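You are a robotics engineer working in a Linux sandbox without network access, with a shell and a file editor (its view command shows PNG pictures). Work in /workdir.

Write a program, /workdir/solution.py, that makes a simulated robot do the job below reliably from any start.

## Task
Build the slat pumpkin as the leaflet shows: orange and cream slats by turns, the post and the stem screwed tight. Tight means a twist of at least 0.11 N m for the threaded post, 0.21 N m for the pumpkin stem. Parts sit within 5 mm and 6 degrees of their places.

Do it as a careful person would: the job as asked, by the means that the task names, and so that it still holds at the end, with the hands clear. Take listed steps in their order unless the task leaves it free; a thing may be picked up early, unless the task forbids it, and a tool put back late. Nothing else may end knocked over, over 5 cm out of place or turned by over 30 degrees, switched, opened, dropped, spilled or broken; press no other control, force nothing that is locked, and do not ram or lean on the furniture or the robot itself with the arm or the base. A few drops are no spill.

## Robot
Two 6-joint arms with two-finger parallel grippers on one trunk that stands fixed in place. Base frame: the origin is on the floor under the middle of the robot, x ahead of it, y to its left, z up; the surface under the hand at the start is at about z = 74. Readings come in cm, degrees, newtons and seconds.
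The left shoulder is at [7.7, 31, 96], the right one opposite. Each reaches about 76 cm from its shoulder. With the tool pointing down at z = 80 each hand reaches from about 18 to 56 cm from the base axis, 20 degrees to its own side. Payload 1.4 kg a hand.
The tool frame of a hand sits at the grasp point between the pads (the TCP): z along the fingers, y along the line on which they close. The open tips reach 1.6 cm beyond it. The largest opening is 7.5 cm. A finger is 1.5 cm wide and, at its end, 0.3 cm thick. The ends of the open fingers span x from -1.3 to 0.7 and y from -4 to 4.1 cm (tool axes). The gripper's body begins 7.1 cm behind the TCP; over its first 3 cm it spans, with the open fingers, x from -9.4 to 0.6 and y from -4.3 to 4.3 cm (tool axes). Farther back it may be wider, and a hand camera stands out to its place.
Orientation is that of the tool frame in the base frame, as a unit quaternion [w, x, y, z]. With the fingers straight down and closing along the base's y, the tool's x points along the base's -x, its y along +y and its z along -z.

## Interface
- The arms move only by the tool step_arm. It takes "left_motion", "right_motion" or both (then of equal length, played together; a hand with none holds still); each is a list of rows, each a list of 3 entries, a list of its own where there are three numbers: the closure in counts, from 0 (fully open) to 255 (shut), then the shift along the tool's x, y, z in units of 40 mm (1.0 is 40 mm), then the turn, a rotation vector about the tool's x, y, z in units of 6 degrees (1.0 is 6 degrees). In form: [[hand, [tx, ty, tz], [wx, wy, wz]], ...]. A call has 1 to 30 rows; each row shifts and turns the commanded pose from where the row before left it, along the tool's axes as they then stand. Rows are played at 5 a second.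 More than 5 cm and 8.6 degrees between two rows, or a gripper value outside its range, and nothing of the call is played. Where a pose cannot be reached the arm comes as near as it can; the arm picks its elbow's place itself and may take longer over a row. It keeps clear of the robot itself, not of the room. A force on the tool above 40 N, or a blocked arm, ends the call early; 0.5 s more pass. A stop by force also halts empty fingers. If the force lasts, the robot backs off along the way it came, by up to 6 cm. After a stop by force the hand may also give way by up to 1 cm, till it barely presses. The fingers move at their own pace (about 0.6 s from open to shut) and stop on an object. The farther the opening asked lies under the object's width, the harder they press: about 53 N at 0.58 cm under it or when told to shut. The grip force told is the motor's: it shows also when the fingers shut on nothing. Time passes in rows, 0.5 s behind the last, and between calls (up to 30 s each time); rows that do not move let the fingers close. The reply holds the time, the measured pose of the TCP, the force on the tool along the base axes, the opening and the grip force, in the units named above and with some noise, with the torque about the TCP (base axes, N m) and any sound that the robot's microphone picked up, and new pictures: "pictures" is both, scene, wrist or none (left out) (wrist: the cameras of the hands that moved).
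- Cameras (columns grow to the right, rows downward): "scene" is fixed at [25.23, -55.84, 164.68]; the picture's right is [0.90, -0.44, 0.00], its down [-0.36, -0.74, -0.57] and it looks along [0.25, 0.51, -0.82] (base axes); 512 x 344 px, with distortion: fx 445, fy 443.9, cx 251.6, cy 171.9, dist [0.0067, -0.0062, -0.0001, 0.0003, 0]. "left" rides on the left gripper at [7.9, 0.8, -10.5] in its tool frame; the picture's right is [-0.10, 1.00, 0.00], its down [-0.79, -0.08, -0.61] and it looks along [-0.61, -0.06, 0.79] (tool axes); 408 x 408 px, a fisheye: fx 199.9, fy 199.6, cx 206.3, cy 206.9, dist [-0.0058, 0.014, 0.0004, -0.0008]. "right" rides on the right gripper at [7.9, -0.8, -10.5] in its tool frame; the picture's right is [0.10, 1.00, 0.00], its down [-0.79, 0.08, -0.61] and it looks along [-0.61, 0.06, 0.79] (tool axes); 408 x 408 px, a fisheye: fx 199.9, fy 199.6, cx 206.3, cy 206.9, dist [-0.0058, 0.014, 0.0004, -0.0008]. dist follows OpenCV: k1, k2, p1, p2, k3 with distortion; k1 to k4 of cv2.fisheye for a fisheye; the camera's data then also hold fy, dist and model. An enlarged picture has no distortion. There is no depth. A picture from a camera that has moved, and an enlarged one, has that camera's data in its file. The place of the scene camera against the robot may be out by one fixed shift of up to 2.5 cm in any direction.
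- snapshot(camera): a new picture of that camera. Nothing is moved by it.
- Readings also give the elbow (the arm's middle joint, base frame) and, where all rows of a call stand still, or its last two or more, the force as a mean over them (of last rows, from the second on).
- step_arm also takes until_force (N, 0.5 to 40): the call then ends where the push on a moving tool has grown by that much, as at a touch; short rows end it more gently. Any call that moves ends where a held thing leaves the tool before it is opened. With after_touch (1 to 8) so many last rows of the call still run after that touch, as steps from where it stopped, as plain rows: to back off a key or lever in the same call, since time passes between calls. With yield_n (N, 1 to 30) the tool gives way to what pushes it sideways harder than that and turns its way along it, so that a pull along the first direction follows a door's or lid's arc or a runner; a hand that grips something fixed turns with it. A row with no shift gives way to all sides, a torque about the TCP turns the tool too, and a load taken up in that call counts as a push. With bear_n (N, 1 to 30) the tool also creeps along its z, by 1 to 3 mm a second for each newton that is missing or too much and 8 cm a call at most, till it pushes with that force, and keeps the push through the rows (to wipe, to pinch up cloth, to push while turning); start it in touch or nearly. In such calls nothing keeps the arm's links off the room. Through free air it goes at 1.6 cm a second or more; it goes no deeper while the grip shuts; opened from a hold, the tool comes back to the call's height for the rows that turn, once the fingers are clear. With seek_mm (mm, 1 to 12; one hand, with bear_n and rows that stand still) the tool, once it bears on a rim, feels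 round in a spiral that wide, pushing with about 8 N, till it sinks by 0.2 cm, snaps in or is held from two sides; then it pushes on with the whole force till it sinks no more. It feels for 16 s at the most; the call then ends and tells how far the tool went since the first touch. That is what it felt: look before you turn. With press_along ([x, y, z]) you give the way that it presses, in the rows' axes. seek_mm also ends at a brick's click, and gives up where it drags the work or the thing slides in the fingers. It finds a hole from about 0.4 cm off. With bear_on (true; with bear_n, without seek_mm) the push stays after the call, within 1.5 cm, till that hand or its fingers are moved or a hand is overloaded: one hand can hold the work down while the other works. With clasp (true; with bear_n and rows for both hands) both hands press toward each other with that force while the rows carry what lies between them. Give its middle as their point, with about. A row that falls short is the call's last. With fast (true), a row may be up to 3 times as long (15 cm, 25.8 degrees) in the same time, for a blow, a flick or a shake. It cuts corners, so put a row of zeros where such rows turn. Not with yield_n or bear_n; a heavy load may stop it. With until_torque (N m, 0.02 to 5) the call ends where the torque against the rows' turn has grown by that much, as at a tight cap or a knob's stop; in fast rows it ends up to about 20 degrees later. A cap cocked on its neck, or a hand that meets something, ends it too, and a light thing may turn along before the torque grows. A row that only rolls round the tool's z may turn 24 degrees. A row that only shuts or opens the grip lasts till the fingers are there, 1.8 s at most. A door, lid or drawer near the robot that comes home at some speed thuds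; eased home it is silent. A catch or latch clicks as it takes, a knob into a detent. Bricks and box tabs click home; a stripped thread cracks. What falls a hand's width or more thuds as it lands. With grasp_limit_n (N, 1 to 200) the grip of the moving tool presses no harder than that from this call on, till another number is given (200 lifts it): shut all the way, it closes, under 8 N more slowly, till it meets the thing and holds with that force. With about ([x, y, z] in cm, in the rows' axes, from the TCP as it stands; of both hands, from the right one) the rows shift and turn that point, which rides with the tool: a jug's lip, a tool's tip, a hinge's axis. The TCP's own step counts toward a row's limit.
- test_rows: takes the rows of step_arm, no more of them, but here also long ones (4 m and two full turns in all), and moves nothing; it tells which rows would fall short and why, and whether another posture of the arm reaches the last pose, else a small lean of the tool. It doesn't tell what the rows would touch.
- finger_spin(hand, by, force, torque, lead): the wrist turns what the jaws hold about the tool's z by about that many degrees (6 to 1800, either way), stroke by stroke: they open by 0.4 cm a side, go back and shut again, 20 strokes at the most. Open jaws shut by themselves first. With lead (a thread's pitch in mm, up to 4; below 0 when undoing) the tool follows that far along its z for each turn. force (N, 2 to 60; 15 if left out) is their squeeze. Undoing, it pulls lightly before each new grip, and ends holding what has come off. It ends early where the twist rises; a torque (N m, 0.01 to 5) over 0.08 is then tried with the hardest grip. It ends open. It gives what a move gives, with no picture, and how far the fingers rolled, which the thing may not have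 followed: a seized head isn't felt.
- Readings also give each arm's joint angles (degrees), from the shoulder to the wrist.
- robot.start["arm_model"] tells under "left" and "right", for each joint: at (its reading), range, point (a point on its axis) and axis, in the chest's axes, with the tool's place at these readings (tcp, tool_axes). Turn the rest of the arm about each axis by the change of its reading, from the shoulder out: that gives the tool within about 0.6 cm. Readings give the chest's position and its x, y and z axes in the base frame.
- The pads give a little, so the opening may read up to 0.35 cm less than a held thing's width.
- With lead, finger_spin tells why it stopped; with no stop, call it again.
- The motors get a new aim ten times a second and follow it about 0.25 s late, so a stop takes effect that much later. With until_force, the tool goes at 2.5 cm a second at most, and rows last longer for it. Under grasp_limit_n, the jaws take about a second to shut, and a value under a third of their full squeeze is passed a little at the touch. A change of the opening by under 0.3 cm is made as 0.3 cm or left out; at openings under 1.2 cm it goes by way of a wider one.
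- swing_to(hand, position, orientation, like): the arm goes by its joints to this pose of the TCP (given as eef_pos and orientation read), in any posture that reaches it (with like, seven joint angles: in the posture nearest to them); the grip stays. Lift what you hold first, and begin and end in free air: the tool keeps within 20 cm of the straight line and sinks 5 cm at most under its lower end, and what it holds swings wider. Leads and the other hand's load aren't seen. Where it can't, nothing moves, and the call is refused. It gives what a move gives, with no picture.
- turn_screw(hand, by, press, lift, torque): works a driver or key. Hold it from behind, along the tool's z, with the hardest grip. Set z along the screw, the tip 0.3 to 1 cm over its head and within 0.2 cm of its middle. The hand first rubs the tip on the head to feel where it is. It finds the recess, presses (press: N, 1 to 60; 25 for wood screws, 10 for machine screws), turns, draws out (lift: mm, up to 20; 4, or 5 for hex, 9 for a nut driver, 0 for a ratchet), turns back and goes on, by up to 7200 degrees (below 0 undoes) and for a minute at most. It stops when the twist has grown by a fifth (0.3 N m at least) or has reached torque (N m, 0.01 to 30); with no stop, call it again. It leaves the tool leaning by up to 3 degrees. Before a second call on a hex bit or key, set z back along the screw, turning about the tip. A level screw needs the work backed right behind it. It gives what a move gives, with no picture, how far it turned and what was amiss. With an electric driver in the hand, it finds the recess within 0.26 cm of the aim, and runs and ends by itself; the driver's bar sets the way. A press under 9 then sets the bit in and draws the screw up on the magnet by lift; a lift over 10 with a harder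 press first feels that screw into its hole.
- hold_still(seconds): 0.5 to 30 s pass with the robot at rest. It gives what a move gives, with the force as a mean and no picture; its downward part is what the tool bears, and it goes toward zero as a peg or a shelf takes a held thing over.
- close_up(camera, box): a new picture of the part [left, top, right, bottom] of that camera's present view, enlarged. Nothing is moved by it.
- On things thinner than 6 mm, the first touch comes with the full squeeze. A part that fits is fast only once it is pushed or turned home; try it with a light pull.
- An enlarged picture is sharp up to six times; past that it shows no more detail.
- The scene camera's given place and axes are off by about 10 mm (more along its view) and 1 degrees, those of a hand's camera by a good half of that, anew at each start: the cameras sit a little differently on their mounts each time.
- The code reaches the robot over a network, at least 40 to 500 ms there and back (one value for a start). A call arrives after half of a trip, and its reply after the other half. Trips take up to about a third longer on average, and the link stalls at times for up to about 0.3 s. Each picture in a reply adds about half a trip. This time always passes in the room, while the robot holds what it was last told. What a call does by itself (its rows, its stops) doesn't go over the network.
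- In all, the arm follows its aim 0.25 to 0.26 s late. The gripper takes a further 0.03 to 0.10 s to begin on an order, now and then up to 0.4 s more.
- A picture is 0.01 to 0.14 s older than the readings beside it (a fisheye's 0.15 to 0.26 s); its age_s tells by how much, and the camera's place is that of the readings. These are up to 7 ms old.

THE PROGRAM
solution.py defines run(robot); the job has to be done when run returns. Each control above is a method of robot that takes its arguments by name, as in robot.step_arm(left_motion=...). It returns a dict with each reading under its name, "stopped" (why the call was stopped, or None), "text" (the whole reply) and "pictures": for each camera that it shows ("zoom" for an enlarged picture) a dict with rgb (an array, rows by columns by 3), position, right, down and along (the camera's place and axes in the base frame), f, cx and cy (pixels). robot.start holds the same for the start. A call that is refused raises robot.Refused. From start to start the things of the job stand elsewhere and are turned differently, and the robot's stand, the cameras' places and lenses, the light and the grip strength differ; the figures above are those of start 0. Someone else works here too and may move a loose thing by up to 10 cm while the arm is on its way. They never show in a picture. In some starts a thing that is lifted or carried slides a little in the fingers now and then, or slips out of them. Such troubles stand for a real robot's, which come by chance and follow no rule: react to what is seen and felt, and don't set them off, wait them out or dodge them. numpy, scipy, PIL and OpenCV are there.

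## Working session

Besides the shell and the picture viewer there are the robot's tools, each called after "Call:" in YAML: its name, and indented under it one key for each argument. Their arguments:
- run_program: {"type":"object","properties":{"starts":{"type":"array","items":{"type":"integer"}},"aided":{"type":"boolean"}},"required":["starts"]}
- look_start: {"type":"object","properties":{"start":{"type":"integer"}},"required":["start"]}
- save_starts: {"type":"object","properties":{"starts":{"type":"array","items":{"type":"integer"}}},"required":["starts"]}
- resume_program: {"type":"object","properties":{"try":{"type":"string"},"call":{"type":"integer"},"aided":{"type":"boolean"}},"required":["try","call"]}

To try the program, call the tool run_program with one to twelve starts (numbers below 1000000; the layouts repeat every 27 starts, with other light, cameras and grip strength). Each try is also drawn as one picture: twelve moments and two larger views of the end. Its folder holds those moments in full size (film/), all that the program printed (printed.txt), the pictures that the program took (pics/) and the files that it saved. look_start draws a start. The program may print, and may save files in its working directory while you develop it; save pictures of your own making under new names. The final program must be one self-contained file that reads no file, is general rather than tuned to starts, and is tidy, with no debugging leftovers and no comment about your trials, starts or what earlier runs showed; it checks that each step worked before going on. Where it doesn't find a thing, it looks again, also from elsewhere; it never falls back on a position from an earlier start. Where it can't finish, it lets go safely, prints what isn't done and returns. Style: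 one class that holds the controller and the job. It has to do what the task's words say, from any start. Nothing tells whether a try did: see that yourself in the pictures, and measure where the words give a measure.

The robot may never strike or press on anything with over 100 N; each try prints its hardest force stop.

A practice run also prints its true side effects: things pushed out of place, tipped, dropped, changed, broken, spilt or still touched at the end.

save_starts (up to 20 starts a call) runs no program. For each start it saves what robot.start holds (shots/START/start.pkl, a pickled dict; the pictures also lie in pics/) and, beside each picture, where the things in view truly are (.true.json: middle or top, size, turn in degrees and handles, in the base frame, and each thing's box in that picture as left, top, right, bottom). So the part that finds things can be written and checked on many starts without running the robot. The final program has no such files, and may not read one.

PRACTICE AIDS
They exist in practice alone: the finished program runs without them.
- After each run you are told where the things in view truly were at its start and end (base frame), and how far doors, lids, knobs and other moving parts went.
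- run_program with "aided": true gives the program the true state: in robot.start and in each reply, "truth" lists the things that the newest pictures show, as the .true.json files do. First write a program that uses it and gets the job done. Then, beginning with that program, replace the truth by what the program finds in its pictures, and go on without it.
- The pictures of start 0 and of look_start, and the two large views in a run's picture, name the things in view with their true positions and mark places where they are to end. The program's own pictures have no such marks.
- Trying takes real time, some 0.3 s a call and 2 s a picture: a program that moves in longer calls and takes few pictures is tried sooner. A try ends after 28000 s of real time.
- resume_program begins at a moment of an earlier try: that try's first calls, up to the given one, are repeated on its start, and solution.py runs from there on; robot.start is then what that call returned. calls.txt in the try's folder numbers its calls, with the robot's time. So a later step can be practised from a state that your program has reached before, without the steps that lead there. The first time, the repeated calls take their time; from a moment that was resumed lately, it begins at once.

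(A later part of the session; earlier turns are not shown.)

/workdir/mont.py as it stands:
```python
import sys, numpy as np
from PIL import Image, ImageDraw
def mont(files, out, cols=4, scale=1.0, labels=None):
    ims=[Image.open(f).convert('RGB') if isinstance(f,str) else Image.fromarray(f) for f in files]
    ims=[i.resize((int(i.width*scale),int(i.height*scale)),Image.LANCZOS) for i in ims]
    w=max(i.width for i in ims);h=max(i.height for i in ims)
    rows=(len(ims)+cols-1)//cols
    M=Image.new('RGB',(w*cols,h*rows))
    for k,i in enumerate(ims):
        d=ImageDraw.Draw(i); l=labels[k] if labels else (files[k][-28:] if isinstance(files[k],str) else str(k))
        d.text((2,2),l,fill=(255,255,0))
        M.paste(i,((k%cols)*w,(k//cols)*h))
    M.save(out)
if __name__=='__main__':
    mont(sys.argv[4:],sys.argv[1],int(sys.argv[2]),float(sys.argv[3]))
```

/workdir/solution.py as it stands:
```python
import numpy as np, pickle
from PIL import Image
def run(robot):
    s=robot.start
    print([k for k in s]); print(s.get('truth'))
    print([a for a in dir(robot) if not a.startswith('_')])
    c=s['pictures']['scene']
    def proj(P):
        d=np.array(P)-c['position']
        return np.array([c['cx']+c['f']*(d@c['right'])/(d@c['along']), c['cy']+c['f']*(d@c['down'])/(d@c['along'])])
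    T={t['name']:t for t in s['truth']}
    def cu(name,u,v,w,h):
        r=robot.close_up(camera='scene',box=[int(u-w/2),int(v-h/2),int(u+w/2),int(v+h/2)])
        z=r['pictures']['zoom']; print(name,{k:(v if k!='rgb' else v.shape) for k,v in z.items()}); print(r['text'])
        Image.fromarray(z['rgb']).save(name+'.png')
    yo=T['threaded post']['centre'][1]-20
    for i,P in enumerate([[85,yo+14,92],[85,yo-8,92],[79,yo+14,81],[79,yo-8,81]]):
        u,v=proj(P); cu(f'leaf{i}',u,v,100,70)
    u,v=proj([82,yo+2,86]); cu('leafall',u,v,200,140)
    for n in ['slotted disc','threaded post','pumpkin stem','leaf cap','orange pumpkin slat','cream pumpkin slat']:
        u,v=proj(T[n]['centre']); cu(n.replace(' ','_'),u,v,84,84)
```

View /workdir/m1.png

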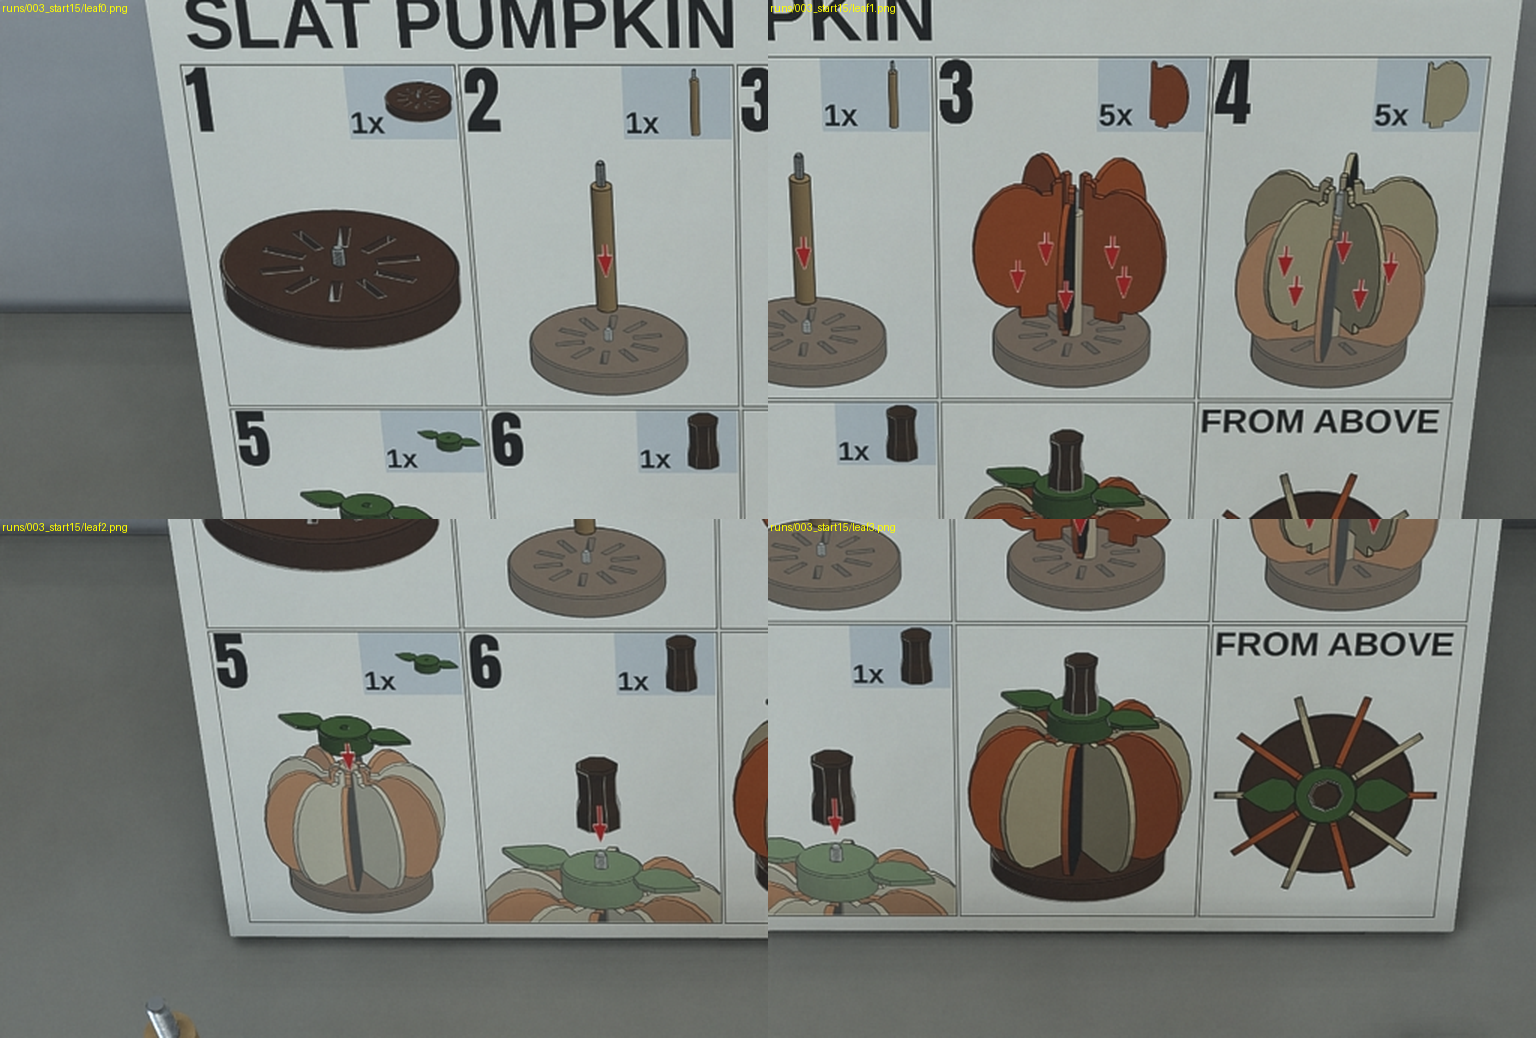

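View /workdir/m2.png

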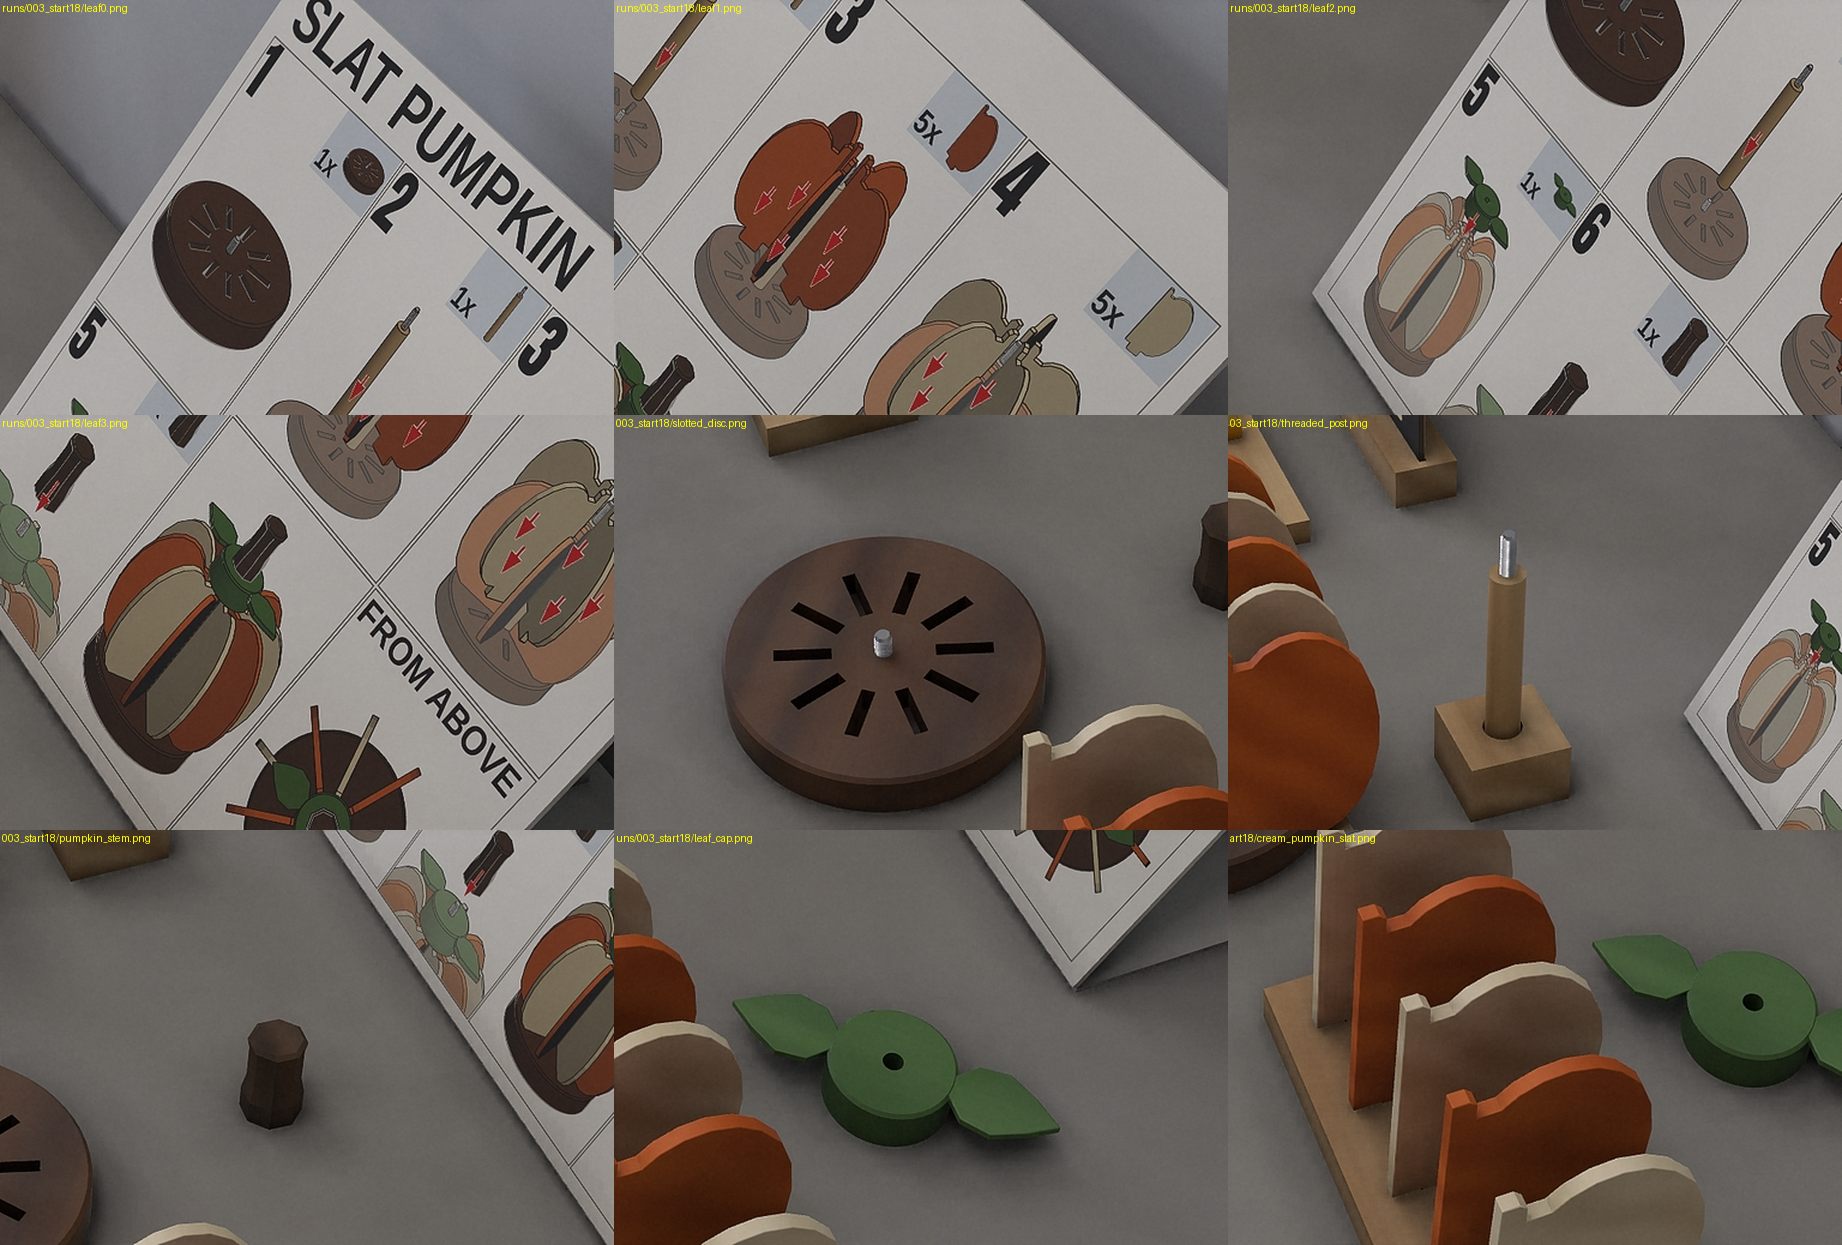

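View /workdir/runs/003_start18/film.png

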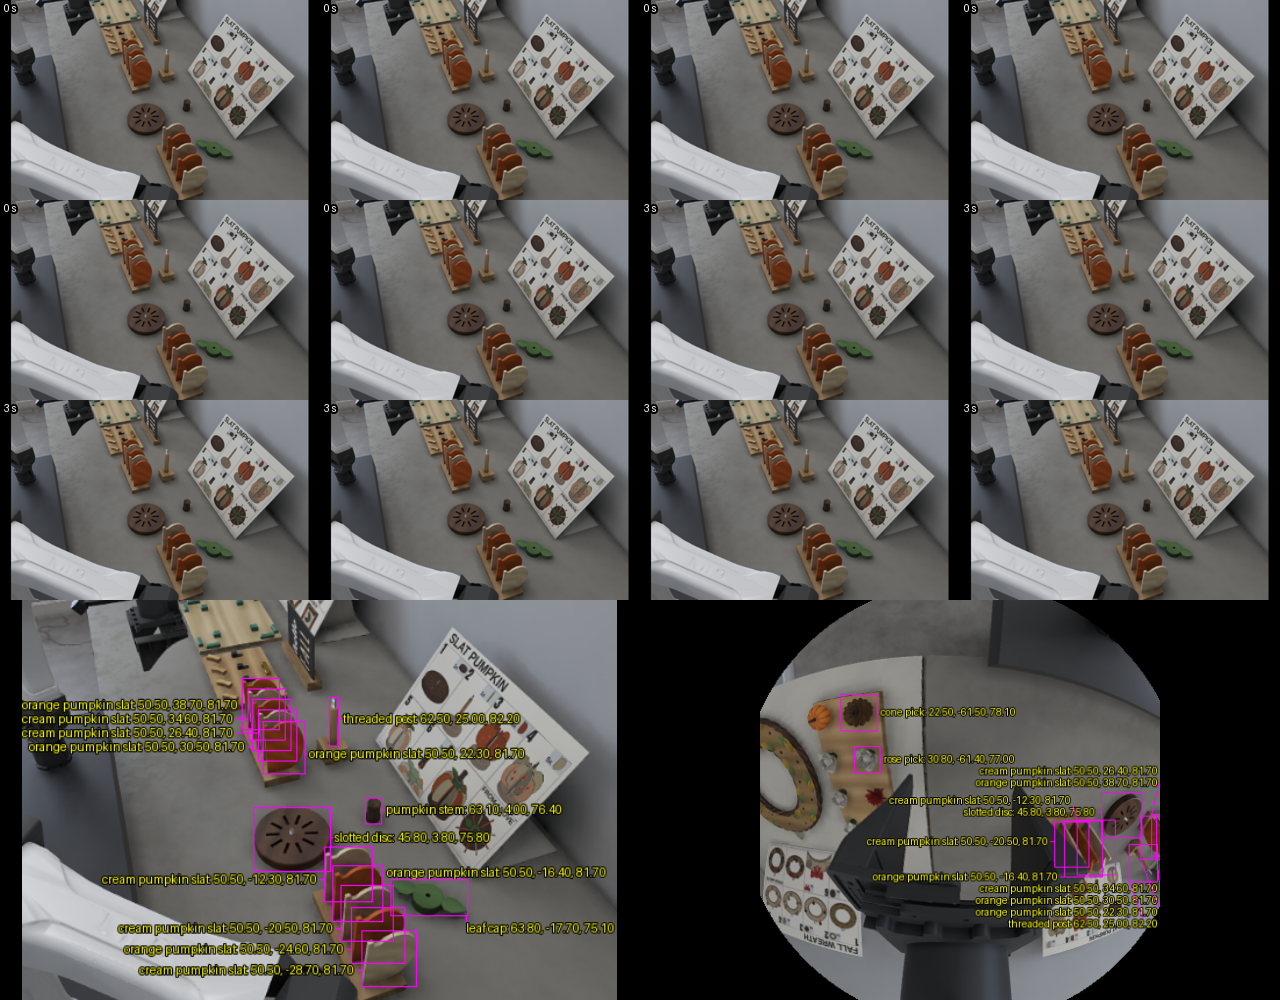

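```bash
cd /workdir; mkdir -p dev; cat > dev/base.py <<'E'
import numpy as np, pickle, cv2, time
from PIL import Image
from scipy.spatial.transform import Rotation as Rot
np.set_printoptions(precision=2,suppress=True,linewidth=160)
def rv(v): return Rot.from_rotvec(np.radians(np.asarray(v,float))).as_matrix()
def logr(R): return np.degrees(Rot.from_matrix(R).as_rotvec())
def qm(q): return Rot.from_quat([q[1],q[2],q[3],q[0]]).as_matrix()
DOWN=np.diag([-1.,1,-1])
def down(yaw=0,pitch=0,roll=0): return rv([0,0,yaw])@rv([0,-pitch,0])@rv([roll,0,0])@DOWN
JI=[0,1,3,4,5,6]
class Kin:
    def __init__(s,m,chest=np.array([0,0,96.])):
        s.at=np.array(m['at'])[JI]; s.rng=np.array(m['range'])[JI]; s.pt=np.array(m['point'])[JI]+chest
        s.ax=np.array(m['axis'])[JI]; s.ax/=np.linalg.norm(s.ax,axis=1)[:,None]
        s.tcp=np.array(m['tcp'])+chest; s.R=Rot.from_matrix(np.array(m['tool_axes']).T).as_matrix()
    def fk(s,q,jac=False):
        R=np.eye(3);t=np.zeros(3);A=[];P=[]
        for i in range(6):
            A.append(R@s.ax[i]);P.append(R@s.pt[i]+t)
            r=rv(s.ax[i]*(q[i]-s.at[i])); t=t+R@(s.pt[i]-r@s.pt[i]); R=R@r
        p=R@s.tcp+t
        if jac:
            A=np.array(A);P=np.array(P)
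            return p,R@s.R,np.vstack([np.radians(np.cross(A,p-P)).T,A.T]),P
        return p,R@s.R
    def ik(s,p,R,q0=None):
        q=np.array(s.at if q0 is None else q0,float)
        for k in range(60):
            a,B,J,_=s.fk(q,True); e=np.r_[p-a,logr(R@B.T)]
            if np.abs(e).max()<1e-3: break
            d=np.linalg.solve(J.T@J+1e-4*np.eye(6),J.T@e); d*=min(1,20/np.abs(d).max()); q+=d
        return q,np.abs(e).max()
class Dev:
    def __init__(s,robot):
        s.r=robot; s.last=robot.start; s.log=[]
        s.cmd={h:s.pose(h) for h in ('left','right')}; s.grip={'left':0,'right':0}
        s.rec('start',{},robot.start)
    def rec(s,n,kw,r):
        s.log.append((n,kw,r,{h:(p.copy(),R.copy()) for h,(p,R) in s.cmd.items()}))
    def save(s): pickle.dump(s.log,open('log.pkl','wb'))
    def pose(s,h): return np.array(s.last[h+'_eef_pos']),qm(s.last[h+'_orientation'])
    def call(s,n,**kw):
        r=getattr(s.r,n)(**kw)
        if 'left_eef_pos' in r: s.last=r
        s.rec(n,kw,r); return r
    def rows(s,h,p,R,step=2.5,ang=6,still=0,n=None):
        p0,R0=s.cmd[h]; w=logr(R0.T@R)
        n=n or max(1,int(np.ceil(np.linalg.norm(p-p0)/step)),int(np.ceil(np.linalg.norm(w)/ang)))
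        out=[];Rk=R0
        for k in range(n):
            out.append([s.grip[h],(Rk.T@(p-p0)/n/4).tolist(),(w/n/6).tolist()]); Rk=Rk@rv(w/n)
        return out+[[s.grip[h],[0,0,0],[0,0,0]]]*still
    def move(s,h,p=None,R=None,step=2.5,ang=6,still=1,n=None,**kw):
        p=s.cmd[h][0] if p is None else np.array(p,float); R=s.cmd[h][1] if R is None else R
        rows=s.rows(h,p,R,step,ang,still,n); s.cmd[h]=(p,R)
        while rows:
            k=dict(kw) if len(rows)<=30 else {a:b for a,b in kw.items() if a!='pictures'}
            r=s.call('step_arm',**{h+'_motion':rows[:30]},**k); rows=rows[30:]
            if r['stopped']: print('STOPPED',r['stopped']); break
        return r
    def shift(s,h,d,**kw): return s.move(h,s.cmd[h][0]+np.array(d,float),None,**kw)
    def hand(s,h,c,n=1,**kw):
        s.grip[h]=int(c); return s.call('step_arm',**{h+'_motion':[[int(c),[0,0,0],[0,0,0]]]*n},**kw)
    def show(s,h,tag=''):
        p,R=s.pose(h);c,C=s.cmd[h]
        print(tag,'t',s.last['time'],'p',p,'err',p-c,'rot',logr(R@C.T),'F',np.array(s.last[h+'_force']),'M',np.array(s.last[h+'_moment']),'w',s.last[h+'_width'],s.last[h+'_finger_force'],'q',np.array(s.last[h+'_joint angles'])[JI])
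E
cat > dev/mk.sh <<'E'
#!/bin/bash
cd /workdir; cat "$@" > solution.py
E
chmod +x dev/mk.sh
cat > dev/e1.py <<'E'
def run(robot):
    d=Dev(robot); T={t['name']:t for t in robot.start['truth']}
    c=np.array(T['slotted disc']['centre'])
    try:
        h='left'
        d.move(h,[30,30,98],down(0)); d.show(h); print(d.last['text'])
        d.move(h,[c[0],c[1],98],down(0),pictures='both'); d.show(h); print(d.last['text'][:1500])
        d.move(h,[c[0],c[1],90],down(0),pictures='wrist'); d.show(h)
        r=d.call('close_up',camera=h,box=[140,100,276,236]); print(r['text'], [k for k in r])
        for k in range(8): d.shift(h,[0.1,0,0]); d.show(h,'x+')
        for k in range(8): d.shift(h,[-0.1,0,0]); d.show(h,'x-')
        for k in range(8): d.shift(h,[0,0.1,0]); d.show(h,'y+')
        for k in range(8): d.shift(h,[0,-0.1,0]); d.show(h,'y-')
        for k in range(8): d.shift(h,[0,0,0.2]); d.show(h,'z+')
        for k in range(8): d.shift(h,[0,0,-0.2]); d.show(h,'z-')
        d.call('hold_still',seconds=2); d.show(h,'hold')
        d.hand(h,255,pictures='wrist'); d.show(h)
        d.hand(h,128,pictures='wrist'); d.show(h)
        d.hand(h,200,pictures='wrist'); d.show(h)
        d.hand(h,0)
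        d.move(h,[c[0],c[1],94],down(0))
        for yaw in [60,-60,-120]:
            d.move(h,[c[0],c[1],94],down(yaw),pictures='wrist'); d.show(h,yaw)
    finally: d.save()
E
dev/mk.sh dev/base.py dev/e1.py
cat > dev/t1.py <<'E'
from base import *
s=pickle.load(open('../shots/0/start.pkl','rb'))
for h in ['left','right']:
    K=Kin(s['arm_model'][h]); sg=1 if h=='left' else -1
    for p,yaw,pitch in [([50,0,90],0,0),([50,0,90],-120*sg,0),([60,0,90],0,0),([65,0,92],0,0),([62.5,15,88],0,0),([62.5,25,88],0,0),([69,2.8*sg,78],0,0),([72,35*sg,76],0,0),([65,-13*sg,78],0,0),([50,-12*sg,88],0,0),([50,-22*sg,88],0,0),([55,0,98],0,0),([55,0,104],0,0),([45,0,104],0,0),([45,0,110],0,0),([50,30*sg,104],0,0)]:
        q,e=K.ik(np.array(p,float),down(yaw,pitch)); print(h,p,yaw,q,round(e,3))
    print(K.rng.T)
E
cd dev; python3 t1.py
```

```text
left [50, 0, 90] 0 [31.79 67.79 21.97 90.03 89.99 31.81] 5.151
left [50, 0, 90] -120 [ 38.97  66.72  22.07  91.09  90.01 -81.05] 2.496
left [60, 0, 90] 0 [27.16 74.79 12.03 91.94 89.97 27.26] 12.539
left [65, 0, 92] 0 [25.15 77.36  5.51 96.54 89.98 25.2 ] 16.829
left [62.5, 15, 88] 0 [13.83 82.46 -1.22 98.26 89.99 13.85] 10.354
left [62.5, 25, 88] 0 [ 4.69 84.06 -5.99 99.41 89.99  4.73] 8.422
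left [69, 2.8, 78] 0 [21.87 86.75  9.88 82.42 89.99 21.94] 17.908
left [72, 35, 76] 0 [-4.06 76.95 33.04 67.05 90.   -4.1 ] 15.869
left [65, -13, 78] 0 [33.89 80.92 22.15 76.23 89.98 33.97] 19.008
left [50, -12, 88] 0 [40.93 66.4  32.   80.41 89.96 41.07] 8.822
left [50, -22, 88] 0 [46.93 84.79 -2.81 96.99 89.96 47.07] 13.543
left [55, 0, 98] 0 [ 29.29  67.75  10.38 101.21  89.97  29.35] 10.67
left [55, 0, 104] 0 [ 29.22  65.64   5.11 108.8   89.97  29.26] 12.12
left [45, 0, 104] 0 [ 34.64  57.08  14.73 107.34  89.94  34.73] 6.077
left [45, 0, 110] 0 [ 34.62  55.32   9.04 115.24  89.96  34.66] 7.977
left [50, 30, 104] 0 [  0.01  50.11  24.46 105.29  90.    -0.  ] 4.015
[[-148.  -88.    2.  -88.    2. -118.]
 [ 173.  118.  175.   88.  178.  118.]]
right [50, 0, 90] 0 [31.78 64.37 28.9  86.44 89.99 31.81] 4.975
right [50, 0, 90] 120 [ 38.97  77.31   0.38 102.17  90.01 -81.06] 2.368
right [60, 0, 90] 0 [27.14 72.41 17.12 89.7  89.99 27.2 ] 12.616
right [65, 0, 92] 0 [25.2  74.42 11.42 92.9  89.98 25.3 ] 16.885
right [62.5, 15, 88] 0 [36.17 72.67 23.24 83.36 89.99 36.26] 18.563
right [62.5, 25, 88] 0 [41.61 69.72 30.59 78.17 89.98 41.82] 21.227
right [69, -2.8, 78] 0 [21.88 83.85 15.97 78.76 90.   21.98] 17.819
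right [72, -35, 76] 0 [-4.06 95.94 -5.93 85.64 90.01 -4.12] 15.352
right [65, 13, 78] 0 [33.9  77.74 28.59 72.71 90.   34.01] 18.787
right [50, 12, 88] 0 [40.91 82.24 -0.18 97.42 89.99 40.98] 9.042
right [50, 22, 88] 0 [46.9  81.39  4.1  93.89 89.98 46.99] 13.82
right [55, 0, 98] 0 [29.29 65.33 15.29 98.26 89.96 29.4 ] 10.603
right [55, 0, 104] 0 [ 29.23  63.    10.4  105.88  89.97  29.3 ] 12.269
right [45, 0, 104] 0 [ 34.64  54.59  20.11 105.04  89.98  34.66] 6.029
right [45, 0, 110] 0 [ 34.58  52.74  13.46 111.75  89.83  34.82] 7.759
right [50, -30, 104] 0 [ -0.    48.22  28.3  103.31  90.    -0.01] 3.935
[[-148.  -88.    2.  -88.    2. -118.]
 [ 173.  118.  175.   88.  178.  118.]]
```

Call:
run_program:
  starts: [26]
  aided: true

```text
start 26: the program ran to its end; ended at 75 s after 61 calls; force stops 0; side effects: none; picture: runs/004_start26/film.png
truly, at the start (base frame, cm): slotted disc middle [45.8, 3.0, 75.8], turned -136.0 degrees; orange pumpkin slat middle [50.5, 38.7, 81.7], turned 0.0 degrees; cream pumpkin slat middle [50.5, 34.6, 81.7], turned 0.0 degrees; orange pumpkin slat middle [50.5, -16.4, 81.7], turned 0.0 degrees; cream pumpkin slat middle [50.5, 26.4, 81.7], turned 0.0 degrees; orange pumpkin slat middle [50.5, 30.5, 81.7], turned 0.0 degrees; cream pumpkin slat middle [50.5, -12.3, 81.7], turned 0.0 degrees; orange pumpkin slat middle [50.5, 22.3, 81.7], turned 0.0 degrees; cream pumpkin slat middle [50.5, -28.7, 81.7], turned 0.0 degrees; orange pumpkin slat middle [50.5, -24.6, 81.7], turned 0.0 degrees; cream pumpkin slat middle [50.5, -20.5, 81.7], turned 0.0 degrees; leaf cap middle [65.9, -1.7, 75.1], turned 93.0 degrees; threaded post middle [62.5, 25.0, 82.2], turned -90.0 degrees; pumpkin stem middle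 [62.9, 14.9, 76.4], turned -73.0 degrees; cone pick middle [22.5, -61.5, 78.1], turned -90.0 degrees; rose pick middle [30.8, -61.4, 77.0], turned -90.0 degrees
truly, at the end (base frame, cm): slotted disc middle [45.8, 3.0, 75.8], turned -136.0 degrees; orange pumpkin slat middle [50.5, 38.7, 81.7], turned 0.0 degrees; cream pumpkin slat middle [50.5, 34.6, 81.7], turned 0.0 degrees; orange pumpkin slat middle [50.5, -16.4, 81.7], turned 0.0 degrees; cream pumpkin slat middle [50.5, 26.4, 81.7], turned 0.0 degrees; orange pumpkin slat middle [50.5, 30.5, 81.7], turned 0.0 degrees; cream pumpkin slat middle [50.5, -12.3, 81.7], turned 0.0 degrees; orange pumpkin slat middle [50.5, 22.3, 81.7], turned 0.0 degrees; cream pumpkin slat middle [50.5, -28.7, 81.7], turned 0.0 degrees; orange pumpkin slat middle [50.5, -24.6, 81.7], turned 0.0 degrees; cream pumpkin slat middle [50.5, -20.5, 81.7], turned 0.0 degrees; leaf cap middle [65.9, -1.7, 75.1], turned 93.0 degrees; threaded post middle [62.5, 25.0, 82.2], turned -90.0 degrees; pumpkin stem middle [62.9, 14.9, 76.4], turned -73.0 degrees; cone pick middle [22.5, -61.5, 78.1], turned -90.0 degrees; rose pick middle [30.8, -61.4, 77.0], turned -90.0 degrees
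71.5 89.5 24.4]
z- t 48.6 p [40.57 11.99 90.92] err [-5.23  8.99 -0.48] rot [-0.34  0.34 -0.23] F [ 1.8  0.4 -1.1] M [-0.03  0.02  0.01] w 7.5 0.2 q [24.6 37.  71.7 71.5 89.5 24.4]
z- t 49.6 p [40.59 11.99 90.91] err [-5.21  8.99 -0.29] rot [-0.34  0.34 -0.23] F [ 3.2 -0.5  1.2] M [-0.01  0.02 -0.05] w 7.5 0.0 q [24.6 37.  71.8 71.4 89.5 24.4]
z- t 50.6 p [40.56 12.02 90.82] err [-5.24  9.02 -0.18] rot [-0.34  0.46 -0.23] F [ 2.6 -0.7  0.9] M [-0.01  0.05  0.  ] w 7.5 0.0 q [24.6 37.  72.  71.2 89.5 24.4]
z- t 51.6 p [40.49 12.04 90.55] err [-5.31  9.04 -0.25] rot [-0.34  0.46 -0.23] F [ 3.6 -1.1  0.3] M [ 0.    0.05 -0.04] w 7.5 0.1 q [24.6 36.9 72.6 70.8 89.5 24.4]
z- t 52.6 p [40.49 12.05 90.4 ] err [-5.31  9.05 -0.2 ] rot [-0.34  0.46 -0.23] F [ 3.7 -1.8  1.1] M [-0.02  0.07 -0.01] w 7.5 0.0 q [24.6 36.9 72.9 70.3 89.5 24.4]
z- t 53.7 p [40.59 12.02 90.38] err [-5.21  9.02 -0.02] rot [-0.34  0.23 -0.23] F [ 5.5 -3.4  0.9] M [-0.03  0.09 -0.03] w 7.5 0.1 q [24.6 36.9 73.  70.  89.5 24.4]
z- t 54.7 p [40.53 12.   90.19] err [-5.27  9.   -0.01] rot [-0.34  0.23 -0.23] F [ 2.5 -1.   1.4] M [-0.02  0.01 -0.03] w 7.5 0.0 q [24.6 36.9 73.4 69.7 89.5 24.5]
z- t 55.7 p [40.48 12.01 89.88] err [-5.32  9.01 -0.12] rot [-0.34  0.23 -0.23] F [ 2.8 -1.   1.4] M [-0.02  0.09 -0.05] w 7.5 0.2 q [24.7 36.9 74.1 69.  89.5 24.5]
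hold t 58.3 p [40.47 12.01 89.87] err [-5.33  9.01 -0.13] rot [-0.34  0.23 -0.23] F [ 1.9 -0.5  0.4] M [-0.01  0.06 -0.02] w 7.5 0.1 q [24.7 36.9 74.2 69.  89.5 24.5]
 t 59.5 p [40.47 12.03 89.86] err [-5.33  9.03 -0.14] rot [-0.23  0.34 -0.23] F [-0.4  0.2  0.5] M [-0.04 -0.01 -0.04] w 0.0 38.2 q [24.7 36.9 74.2 69.  89.7 24.5]
 t 61.0 p [40.52 12.05 89.88] err [-5.28  9.05 -0.12] rot [-0.34  0.23  0.  ] F [ 3.4 -1.8  0.5] M [0.02 0.04 0.02] w 3.7 0.0 q [24.6 36.9 74.2 69.  89.6 24.6]
 t 62.1 p [40.49 12.02 89.86] err [-5.31  9.02 -0.14] rot [-0.34  0.23  0.  ] F [ 2.1 -1.3  0.4] M [-0.03  0.02 -0.02] w 1.6 0.1 q [24.7 36.9 74.2 69.  89.6 24.7]
60 t 67.4 p [40.36 11.86 93.45] err [-5.44  8.86 -0.55] rot [-0.    0.92 -0.82] F [ 4.3 -1.2  0.6] M [ 0.    0.   -0.06] w 7.46 0.1 q [21.3 28.4 79.4 73.1 89.7 80.4]
-60 t 72.3 p [40.54 12.09 93.49] err [-5.26  9.09 -0.51] rot [-0.07  0.57  0.77] F [ 3.4 -2.1  1.5] M [-0.01  0.05  0.05] w 7.46 0.1 q [ 30.4  36.4  66.8  77.2  89.7 -28.8]
-120 t 75.3 p [40.52 12.14 93.4 ] err [-5.28  9.14 -0.6 ] rot [0.21 0.78 0.93] F [ 4.4 -1.6 -0.7] M [-0.01  0.03  0.02] w 7.46 0.1 q [ 33.7  27.4  80.9  72.5  89.7 -85.3]
```

```bash
cd /workdir; cut -c1-330 runs/004_start26/printed.txt | head -90
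```

```text
 t 2.2 p [29.78 30.04 98.02] err [-0.22  0.04  0.02] rot [-0.11  0.57  0.  ] F [1.6 0.3 1.1] M [-0.01  0.06 -0.04] w 7.5 0.1 q [ -0.2   2.6 102.   76.   89.9  -0.2]
time: 2.2
left_eef_pos: [29.78, 30.04, 98.02]
left_orientation: [-0.005, 0.0, 1.0, -0.001]
left_force: [1.6, 0.3, 1.1]
left_moment: [-0.01, 0.06, -0.04]
left_width: 7.5
left_finger_force: 0.1
left_joint angles: [-0.2, 2.6, 0.0, 102.0, 76.0, 89.9, -0.2]
left_elbow: [9.2, 30.0, 122.4]
right_eef_pos: [25.17, -47.5, 96.88]
right_orientation: [-0.003, 0.0, 1.0, -0.003]
right_force: [0.6, -0.1, 0.9]
right_moment: [0.02, 0.0, 0.03]
right_width: 7.5
right_finger_force: 0.1
right_joint angles: [-36.3, 4.8, 0.0, 102.2, 73.0, 90.4, -36.3]
right_elbow: [9.4, -32.5, 122.3]
left joints allow a turn about the tool's z of: [120.0, -120.0]
chest position: [-0.01, -0.0, 95.99]
chest axes: [[1.0, 0.0, 0.0], [0.0, 1.0, 0.0], [0.0, 0.0, 1.0]]
 t 4.8 p [40.61 12.14 98.27] err [-5.19  9.14  0.27] rot [-0.92 -0.46 -0.23] F [ 4.2 -0.7  1.2] M [0.07 0.08 0.02] w 7.5 0.0 q [24.4 37.  54.8 87.4 89.4 24.3]
time: 4.8
left_eef_pos: [40.61, 12.14, 98.27]
left_orientation: [0.004, 0.002, 1.0, -0.008]
left_force: [4.2, -0.7, 1.2]
left_moment: [0.07, 0.08, 0.02]
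left_width: 7.5
left_finger_force: 0.0
left_joint angles: [24.4, 37.0, 0.0, 54.8, 87.4, 89.4, 24.3]
left_elbow: [22.3, 22.61, 117.12]
left hand out of reach, approached as far as the arm can: row 9 (row 9: joint 4 at its end (1 is at the shoulder); short by 0.8 cm and 0.0 degrees)
right_eef_pos: [25.16, -47.51, 96.88]
right_orientation: [-0.003, 0.001, 1.0, -0.003]
right_force: [-0.2, 0.9, 0.5]
right_moment: [0.04, 0.0, 0.05]
right_width: 7.5
right_finger_force: 0.2
right_joint angles: [-36.4, 4.8, 0.0, 102.2, 73.0, 90.4, -36.3]
right_elbow: [9.4, -32.5, 122.3]
left joints allow a turn about the tool's z of: [150.0, -90.0]
chest position: [-0.01, -0.0, 95.99]
chest axes: [[1.0, 0.0, 0.0], [0.0, 1.0, 0.0], [0.0, 0.0, 1.0]]
 t 6.5 p [40.68 12.01 90.21] err [-5.12  9.01  0.21] rot [-0.69 -0.23 -0.11] F [ 2.1 -0.7  1.6] M [-0.02  0.05 -0.01] w 7.5 0.0 q [24.5 36.7 73.7 69.2 89.5 24.4]
2.59 times; it has an f, cx and cy of its own ['stopped', 'text', '2.59 times; it has an f, cx and cy of its own', 'truth', 'pictures']
x+ t 7.8 p [40.68 12.01 90.2 ] err [-5.22  9.01  0.2 ] rot [-0.57 -0.23 -0.11] F [0.7 0.5 0.8] M [-0.01  0.04  0.01] w 7.5 0.2 q [24.5 36.7 73.7 69.2 89.5 24.4]
x+ t 8.8 p [40.68 12.02 90.2 ] err [-5.32  9.02  0.2 ] rot [-0.57 -0.11 -0.11] F [-1.6  0.7 -0.6] M [-0.04  0.04 -0.05] w 7.5 0.1 q [24.5 36.7 73.7 69.2 89.5 24.4]
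x+ t 9.8 p [40.7  12.05 90.19] err [-5.4   9.05  0.19] rot [-0.57 -0.11 -0.11] F [-2.3  1.  -0.1] M [-0.07  0.03 -0.01] w 7.5 0.0 q [24.5 36.7 73.6 69.2 89.5 24.4]
x+ t 10.8 p [40.69 12.02 90.19] err [-5.51  9.02  0.19] rot [-0.57 -0.11 -0.11] F [-4.2  1.9 -1.2] M [-0.04  0.   -0.03] w 7.5 0.1 q [24.5 36.8 73.6 69.2 89.5 24.4]
x+ t 11.8 p [40.82 11.99 90.2 ] err [-5.48  8.99  0.2 ] rot [-0.69 -0.34 -0.11] F [-4.4  2.1 -0.6] M [-0.04  0.04 -0.03] w 7.5 0.1 q [24.5 37.  73.3 69.3 89.5 24.4]
x+ t 12.9 p [41.02 11.9  90.19] err [-5.38  8.9   0.19] rot [-0.8  -0.46 -0.11] F [-4.1  2.2 -0.4] M [-0.04  0.   -0.02] w 7.5 0.1 q [24.5 37.3 72.6 69.3 89.5 24.4]
x+ t 14.0 p [41.27 11.81 90.19] err [-5.23  8.81  0.19] rot [-0.8  -0.57 -0.11] F [-3.9  2.4 -0.7] M [-0.08  0.   -0.03] w 7.5 0.0 q [24.4 37.8 71.9 69.4 89.5 24.4]
x+ t 15.0 p [41.34 11.84 90.2 ] err [-5.26  8.84  0.2 ] rot [-0.92 -0.69  0.  ] F [-4.3  2.1 -1.1] M [ 0.01 -0.02 -0.01] w 7.5 0.2 q [24.4 37.9 71.8 69.4 89.5 24.3]
x- t 16.0 p [41.35 11.84 90.2 ] err [-5.15  8.84  0.2 ] rot [-0.92 -0.69  0.  ] F [-2.6  0.4 -0.4] M [-0.05 -0.01  0.03] w 7.5 0.1 q [24.3 37.8 71.8 69.4 89.5 24.3]
x- t 17.0 p [41.34 11.82 90.2 ] err [-5.06  8.82  0.2 ] rot [-0.92 -0.69  0.  ] F [-0.7  0.8  0.1] M [-0.04 -0.02  0.01] w 7.5 0.1 q [24.4 37.8 71.8 69.4 89.5 24.4]
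x- t 18.0 p [41.26 11.87 90.13] err [-5.04  8.87  0.13] rot [-0.8  -0.46  0.  ] F [ 0.5 -1.1  1. ] M [-0.06  0.   -0.01] w 7.5 0.0 q [24.4 37.8 72.  69.4 89.5 24.4]
x- t 19.1 p [40.98 11.94 89.9 ] err [-5.22  8.94 -0.1 ] rot [-0.57  0.   -0.11] F [ 1.5 -1.   0.4] M [-0.04  0.04 -0.04] w 7.5 0.0 q [24.5 37.8 72.7 69.3 89.5 24.4]
x- t 20.1 p [40.92 11.92 89.87] err [-5.18  8.92 -0.13] rot [-0.46  0.11 -0.11] F [ 3.4 -1.   0.5] M [-0.01  0.02 -0.04] w 7.5 0.1 q [24.5 37.8 72.8 69.3 89.5 24.4]
x- t 21.1 p [40.76 12.   89.73] err [-5.24  9.   -0.27] rot [-0.46  0.46 -0.11] F [ 3.2 -1.2  0.2] M [ 0.01  0.03 -0.02] w 7.5 0.0 q [24.5 37.7 73.2 69.3 89.5 24.4]
x- t 22.1 p [40.75 12.   89.72] err [-5.15  9.   -0.28] rot [-0.46  0.46 -0.11] F [ 3.7 -1.7  0.2] M [-0.04  0.06  0.02] w 7.5 0.1 q [24.5 37.7 73.2 69.3 89.5 24.4]
x- t 23.1 p [40.54 12.04 89.53] err [-5.26  9.04 -0.47] rot [-0.23  0.69 -0.23] F [ 3.7 -1.4  1. ] M [-0.02  0.06 -0.04] w 7.5 0.1 q [24.6 37.7 73.8 69.1 89.5 24.4]
y+ t 24.1 p [40.54 12.07 89.53] err [-5.26  8.97 -0.47] rot [-0.23  0.69 -0.23] F [ 4.4 -1.   1.2] M [-0.02  0.06  0.  ] w 7.5 0.0 q [24.5 37.7 73.8 69.1 89.5 24.4]
y+ t 25.2 p [40.37 12.17 89.34] err [-5.43  8.97 -0.66] rot [-0.11  1.03 -0.11] F [ 0.1 -0.1 -1.1] M [-0.04  0.06 -0.02] w 7.5 0.1 q [24.5 37.6 74.5 68.9 89.5 24.4]
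y+ t 26.2 p [40.41 12.22 89.34] err [-5.39  8.92 -0.66] rot [-0.11  1.03 -0.11] F [ 4.  -2.2  0.1] M [-0.01  0.07  0.02] w 7.5 0.1 q [24.4 37.5 74.6 68.8 89.5 24.4]
y+ t 27.2 p [40.41 12.27 89.35] err [-5.39  8.87 -0.65] rot [-0.11  1.03  0.  ] F [ 4.  -1.8 -0.3] M [-0.02  0.02 -0.02] w 7.5 0.0 q [24.4 37.5 74.6 68.8 89.5 24.4]
y+ t 28.2 p [40.35 12.35 89.32] err [-5.45  8.85 -0.68] rot [-0.11  1.03  0.  ] F [ 6.3 -3.4  0.6] M [-0.01  0.07 -0.01] w 7.5 0.0 q [24.3 37.3 74.9 68.7 89.5 24.3]
y+ t 29.2 p [40.28 12.42 89.4 ] err [-5.52  8.82 -0.6 ] rot [-0.11  1.03  0.11] F [ 5.3 -2.   0.5] M [-0.01  0.07  0.04] w 7.5 0.2 q [24.3 37.1 75.1 68.7 89.5 24.3]
y+ t 30.3 p [40.23 12.53 89.39] err [-5.57  8.83 -0.61] rot [0.   1.03 0.11] F [ 0.4 -1.7  0.7] M [-0.01  0.02  0.05] w 7.5 0.0 q [24.1 37.  75.4 68.6 89.5 24.2]
y+ t 31.3 p [40.24 12.53 89.4 ] err [-5.56  8.73 -0.6 ] rot [0.   1.03 0.11] F [ 2.3 -3.5  0.3] M [-0.02  0.08  0.07] w 7.5 0.1 q [24.1 37.  75.4 68.6 89.5 24.2]
y- t 32.3 p [40.23 12.51 89.41] err [-5.57  8.81 -0.59] rot [0.   1.03 0.11] F [ 3.6 -2.6  0.8] M [-0.01  0.06  0.03] w 7.5 0.1 q [24.2 37.  75.4 68.6 89.5 24.2]
y- t 33.3 p [40.23 12.52 89.41] err [-5.57  8.92 -0.59] rot [0.   1.03 0.11] F [ 4.  -2.1 -0.4] M [-0.01  0.05  0.01] w 7.5 0.0 q [24.2 37.  75.4 68.6 89.5 24.2]
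y- t 34.3 p [40.21 12.48 89.41] err [-5.59  8.98 -0.59] rot [0.   1.03 0.  ] F [ 2.4 -1.6 -0.4] M [0.02 0.04 0.02] w 7.5 0.1 q [24.2 37.  75.4 68.6 89.5 24.2]
y- t 35.4 p [40.21 12.42 89.4 ] err [-5.59  9.02 -0.6 ] rot [0.   1.03 0.  ] F [ 1.3 -1.4 -0.2] M [-0.05  0.08  0.02] w 7.5 0.1 q [24.3 37.  75.4 68.6 89.5 24.2]
y- t 36.4 p [40.19 12.37 89.41] err [-5.61  9.07 -0.59] rot [ 0.    1.15 -0.11] F [ 0.4  0.4 -0.7] M [-0.04  0.01  0.03] w 7.5 0.0 q [24.4 37.  75.3 68.6 89.5 24.3]
y- t 37.4 p [40.28 12.26 89.51] err [-5.52  9.06 -0.49] rot [-0.23  0.8  -0.23] F [ 0.4  0.1 -0.8] M [-0.05  0.05 -0.03] w 7.5 0.0 q [24.5 37.  75.  68.6 89.5 24.3]
y- t 38.4 p [40.29 12.26 89.5 ] err [-5.51  9.16 -0.5 ] rot [-0.23  0.8  -0.23] F [-0.7  0.2 -1.2] M [-0.04  0.01 -0.05] w 7.5 0.0 q [24.5 37.  75.  68.6 89.5 24.3]
y- t 39.4 p [40.33 12.18 89.54] err [-5.47  9.18 -0.46] rot [-0.23  0.69 -0.23] F [-0.7  1.6 -1.2] M [-0.03  0.03 -0.03] w 7.5 0.1 q [24.5 37.  74.9 68.6 89.5 24.4]
z+ t 40.5 p [40.43 12.13 89.67] err [-5.37  9.13 -0.53] rot [-0.34  0.46 -0.23] F [-0.9  0.7 -1.6] M [-0.04 -0.04 -0.05] w 7.5 0.1 q [24.5 37.  74.6 68.7 89.5 24.3]
z+ t 41.5 p [40.47 12.1  89.78] err [-5.33  9.1  -0.62] rot [-0.34  0.34 -0.23] F [-2.   0.2 -1.2] M [-0.07 -0.02 -0.07] w 7.5 0.1 q [24.5 37.  74.3 68.9 89.5 24.4]
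z+ t 42.5 p [40.56 12.07 90.05] err [-5.24  9.07 -0.55] rot [-0.34  0.23 -0.23] F [ 1.1  0.2 -1.4] M [-0.05 -0.02 -0.04] w 7.5 0.0 q [24.5 37.  73.8 69.3 89.5 24.4]
z+ t 43.5 p [40.45 12.08 90.05] err [-5.35  9.08 -0.75] rot [-0.34  0.46 -0.23] F [ 0.   0.6 -1.2] M [-0.07 -0.02 -0.01] w 7.5 0.0 q [24.6 37.  73.7 69.6 89.5 24.4]
z+ t 44.5 p [40.43 12.04 90.23] err [-5.37  9.04 -0.77] rot [-0.34  0.46 -0.23] F [-0.8  1.5 -2. ] M [-0.08 -0.01 -0.04] w 7.5 0.0 q [24.6 37.  73.3 70.  89.5 24.4]
z+ t 45.5 p [40.48 12.05 90.46] err [-5.32  9.05 -0.74] rot [-0.34  0.46 -0.23] F [-0.9  0.  -1.7] M [-0.03 -0.05 -0.03] w 7.5 0.1 q [24.6 37.  72.8 70.5 89.5 24.4]
z+ t 46.6 p [40.39 12.09 90.54] err [-5.41  9.09 -0.86] rot [-0.23  0.69 -0.23] F [-0.9  0.9 -2. ] M [-0.07 -0.02 -0.04] w 7.5 0.0 q [24.6 37.  72.7 70.9 89.5 24.4]
z+ t 47.6 p [40.56 12.01 90.93] err [-5.24  9.01 -0.67] rot [-0.34  0.46 -0.23] F [ 0.8 -0.1 -0.6] M [-0.04  0.   -0.02] w 7.5 0.0 q [24.6 37.  71.7 71.5 89.5 24.4]
z- t 48.6 p [40.57 11.99 90.92] err [-5.23  8.99 -0.48] rot [-0.34  0.34 -0.23] F [ 1.8  0.4 -1.1] M [-0.03  0.02  0.01] w 7.5 0.2 q [24.6 37.  71.7 71.5 89.5 24.4]
z- t 49.6 p [40.59 11.99 90.91] err [-5.21  8.99 -0.29] rot [-0.34  0.34 -0.23] F [ 3.2 -0.5  1.2] M [-0.01  0.02 -0.05] w 7.5 0.0 q [24.6 37.  71.8 71.4 89.5 24.4]
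z- t 50.6 p [40.56 12.02 90.82] err [-5.24  9.02 -0.18] rot [-0.34  0.46 -0.23] F [ 2.6 -0.7  0.9] M [-0.01  0.05  0.  ] w 7.5 0.0 q [24.6 37.  72.  71.2 89.5 24.4]
z- t 51.6 p [40.49 12.04 90.55] err [-5.31  9.04 -0.25] rot [-0.34  0.46 -0.23] F [ 3.6 -1.1  0.3] M [ 0.    0.05 -0.04] w 7.5 0.1 q [24.6 36.9 72.6 70.8 89.5 24.4]
z- t 52.6 p [40.49 12.05 90.4 ] err [-5.31  9.05 -0.2 ] rot [-0.34  0.46 -0.23] F [ 3.7 -1.8  1.1] M [-0.02  0.07 -0.01] w 7.5 0.0 q [24.6 36.9 72.9 70.3 89.5 24.4]
```

```bash
cd /workdir; ls runs/004_start26/pics/*.png | tr '\n' ' '; python3 mont.py m1.png 4 1 $(ls runs/004_start26/pics/*.png | tail -n +4); cat runs/004_start26/pics/*zoom.json; cat > dev/t1.py <<'E'
from base import *
s=pickle.load(open('../shots/0/start.pkl','rb'))
K=Kin(s['arm_model']['left'])
q=np.array([0,0,90,90,90,0.]);p,R,J,P=K.fk(q,True);print(p,R,P,J[3:].T)
for pitch in [0,10,15,20,30,40,50,60,75,90]:
    line=[]
    for z in [76,80,84,88,92,96,100,104]:
        ok=[];q=K.at
        for r in np.arange(14,80,1.):
            q,e=K.ik(np.array([6+r,30,z]),down(0,pitch),q)
            if e>0.01: break
            if np.all(q>K.rng[:,0]+3) and np.all(q<K.rng[:,1]-3) and q[2]>18: ok.append(int(r))
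        line.append(f'{z}:{min(ok)}-{max(ok)}' if ok else f'{z}:--')
    print(pitch,' '.join(line))
E
cd dev; python3 t1.py
```

```text
runs/004_start26/pics/000_left.png runs/004_start26/pics/000_right.png runs/004_start26/pics/000_scene.png runs/004_start26/pics/002_left.png runs/004_start26/pics/002_scene.png runs/004_start26/pics/003_left.png runs/004_start26/pics/004_zoom.png runs/004_start26/pics/064_left.png runs/004_start26/pics/065_left.png runs/004_start26/pics/066_left.png runs/004_start26/pics/070_left.png runs/004_start26/pics/071_left.png runs/004_start26/pics/073_left.png {"position": [32.69, 13.02, 100.61], "right": [0.0988, 0.995, -0.0109], "down": [0.785, -0.0712, 0.6154], "along": [0.6116, -0.0694, -0.7882], "f": 516.9, "cx": 198.2, "cy": 325.2, "age_s": 0.198}[ 28.1   30.   104.37] [[-1. -0. -0.]
 [-0.  1.  0.]
 [ 0.  0. -1.]] [[  6.    30.    91.91]
 [  8.    30.    96.  ]
 [  8.    30.   122.4 ]
 [ 32.5   29.99 128.4 ]
 [ 36.45  30.   120.99]
 [ 32.5   30.   117.47]] [[ 0.  0. -1.]
 [-0.  1.  0.]
 [-0.  1.  0.]
 [-0.  1.  0.]
 [ 1.  0. -0.]
 [ 0.  0.  1.]]
0 76:14-49 80:14-48 84:14-47 88:14-45 92:14-43 96:14-39 100:14-33 104:--
10 76:14-53 80:14-52 84:14-51 88:14-50 92:14-49 96:14-46 100:14-42 104:16-36
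15 76:14-55 80:14-54 84:14-54 88:14-52 92:14-51 96:14-49 100:14-46 104:14-41
20 76:16-57 80:14-57 84:14-56 88:14-55 92:14-53 96:14-51 100:14-49 104:14-45
30 76:20-61 80:18-61 84:14-60 88:14-59 92:14-58 96:14-56 100:14-54 104:14-51
40 76:24-65 80:23-65 84:18-64 88:14-63 92:14-62 96:14-61 100:14-59 104:14-56
50 76:-- 80:27-69 84:25-68 88:16-68 92:14-67 96:14-65 100:14-63 104:14-61
60 76:-- 80:-- 84:30-72 88:27-71 92:18-70 96:16-69 100:14-68 104:14-66
75 76:-- 80:-- 84:-- 88:34-75 92:32-75 96:22-74 100:20-73 104:18-72
90 76:-- 80:-- 84:-- 88:-- 92:-- 96:-- 100:-- 104:--
```

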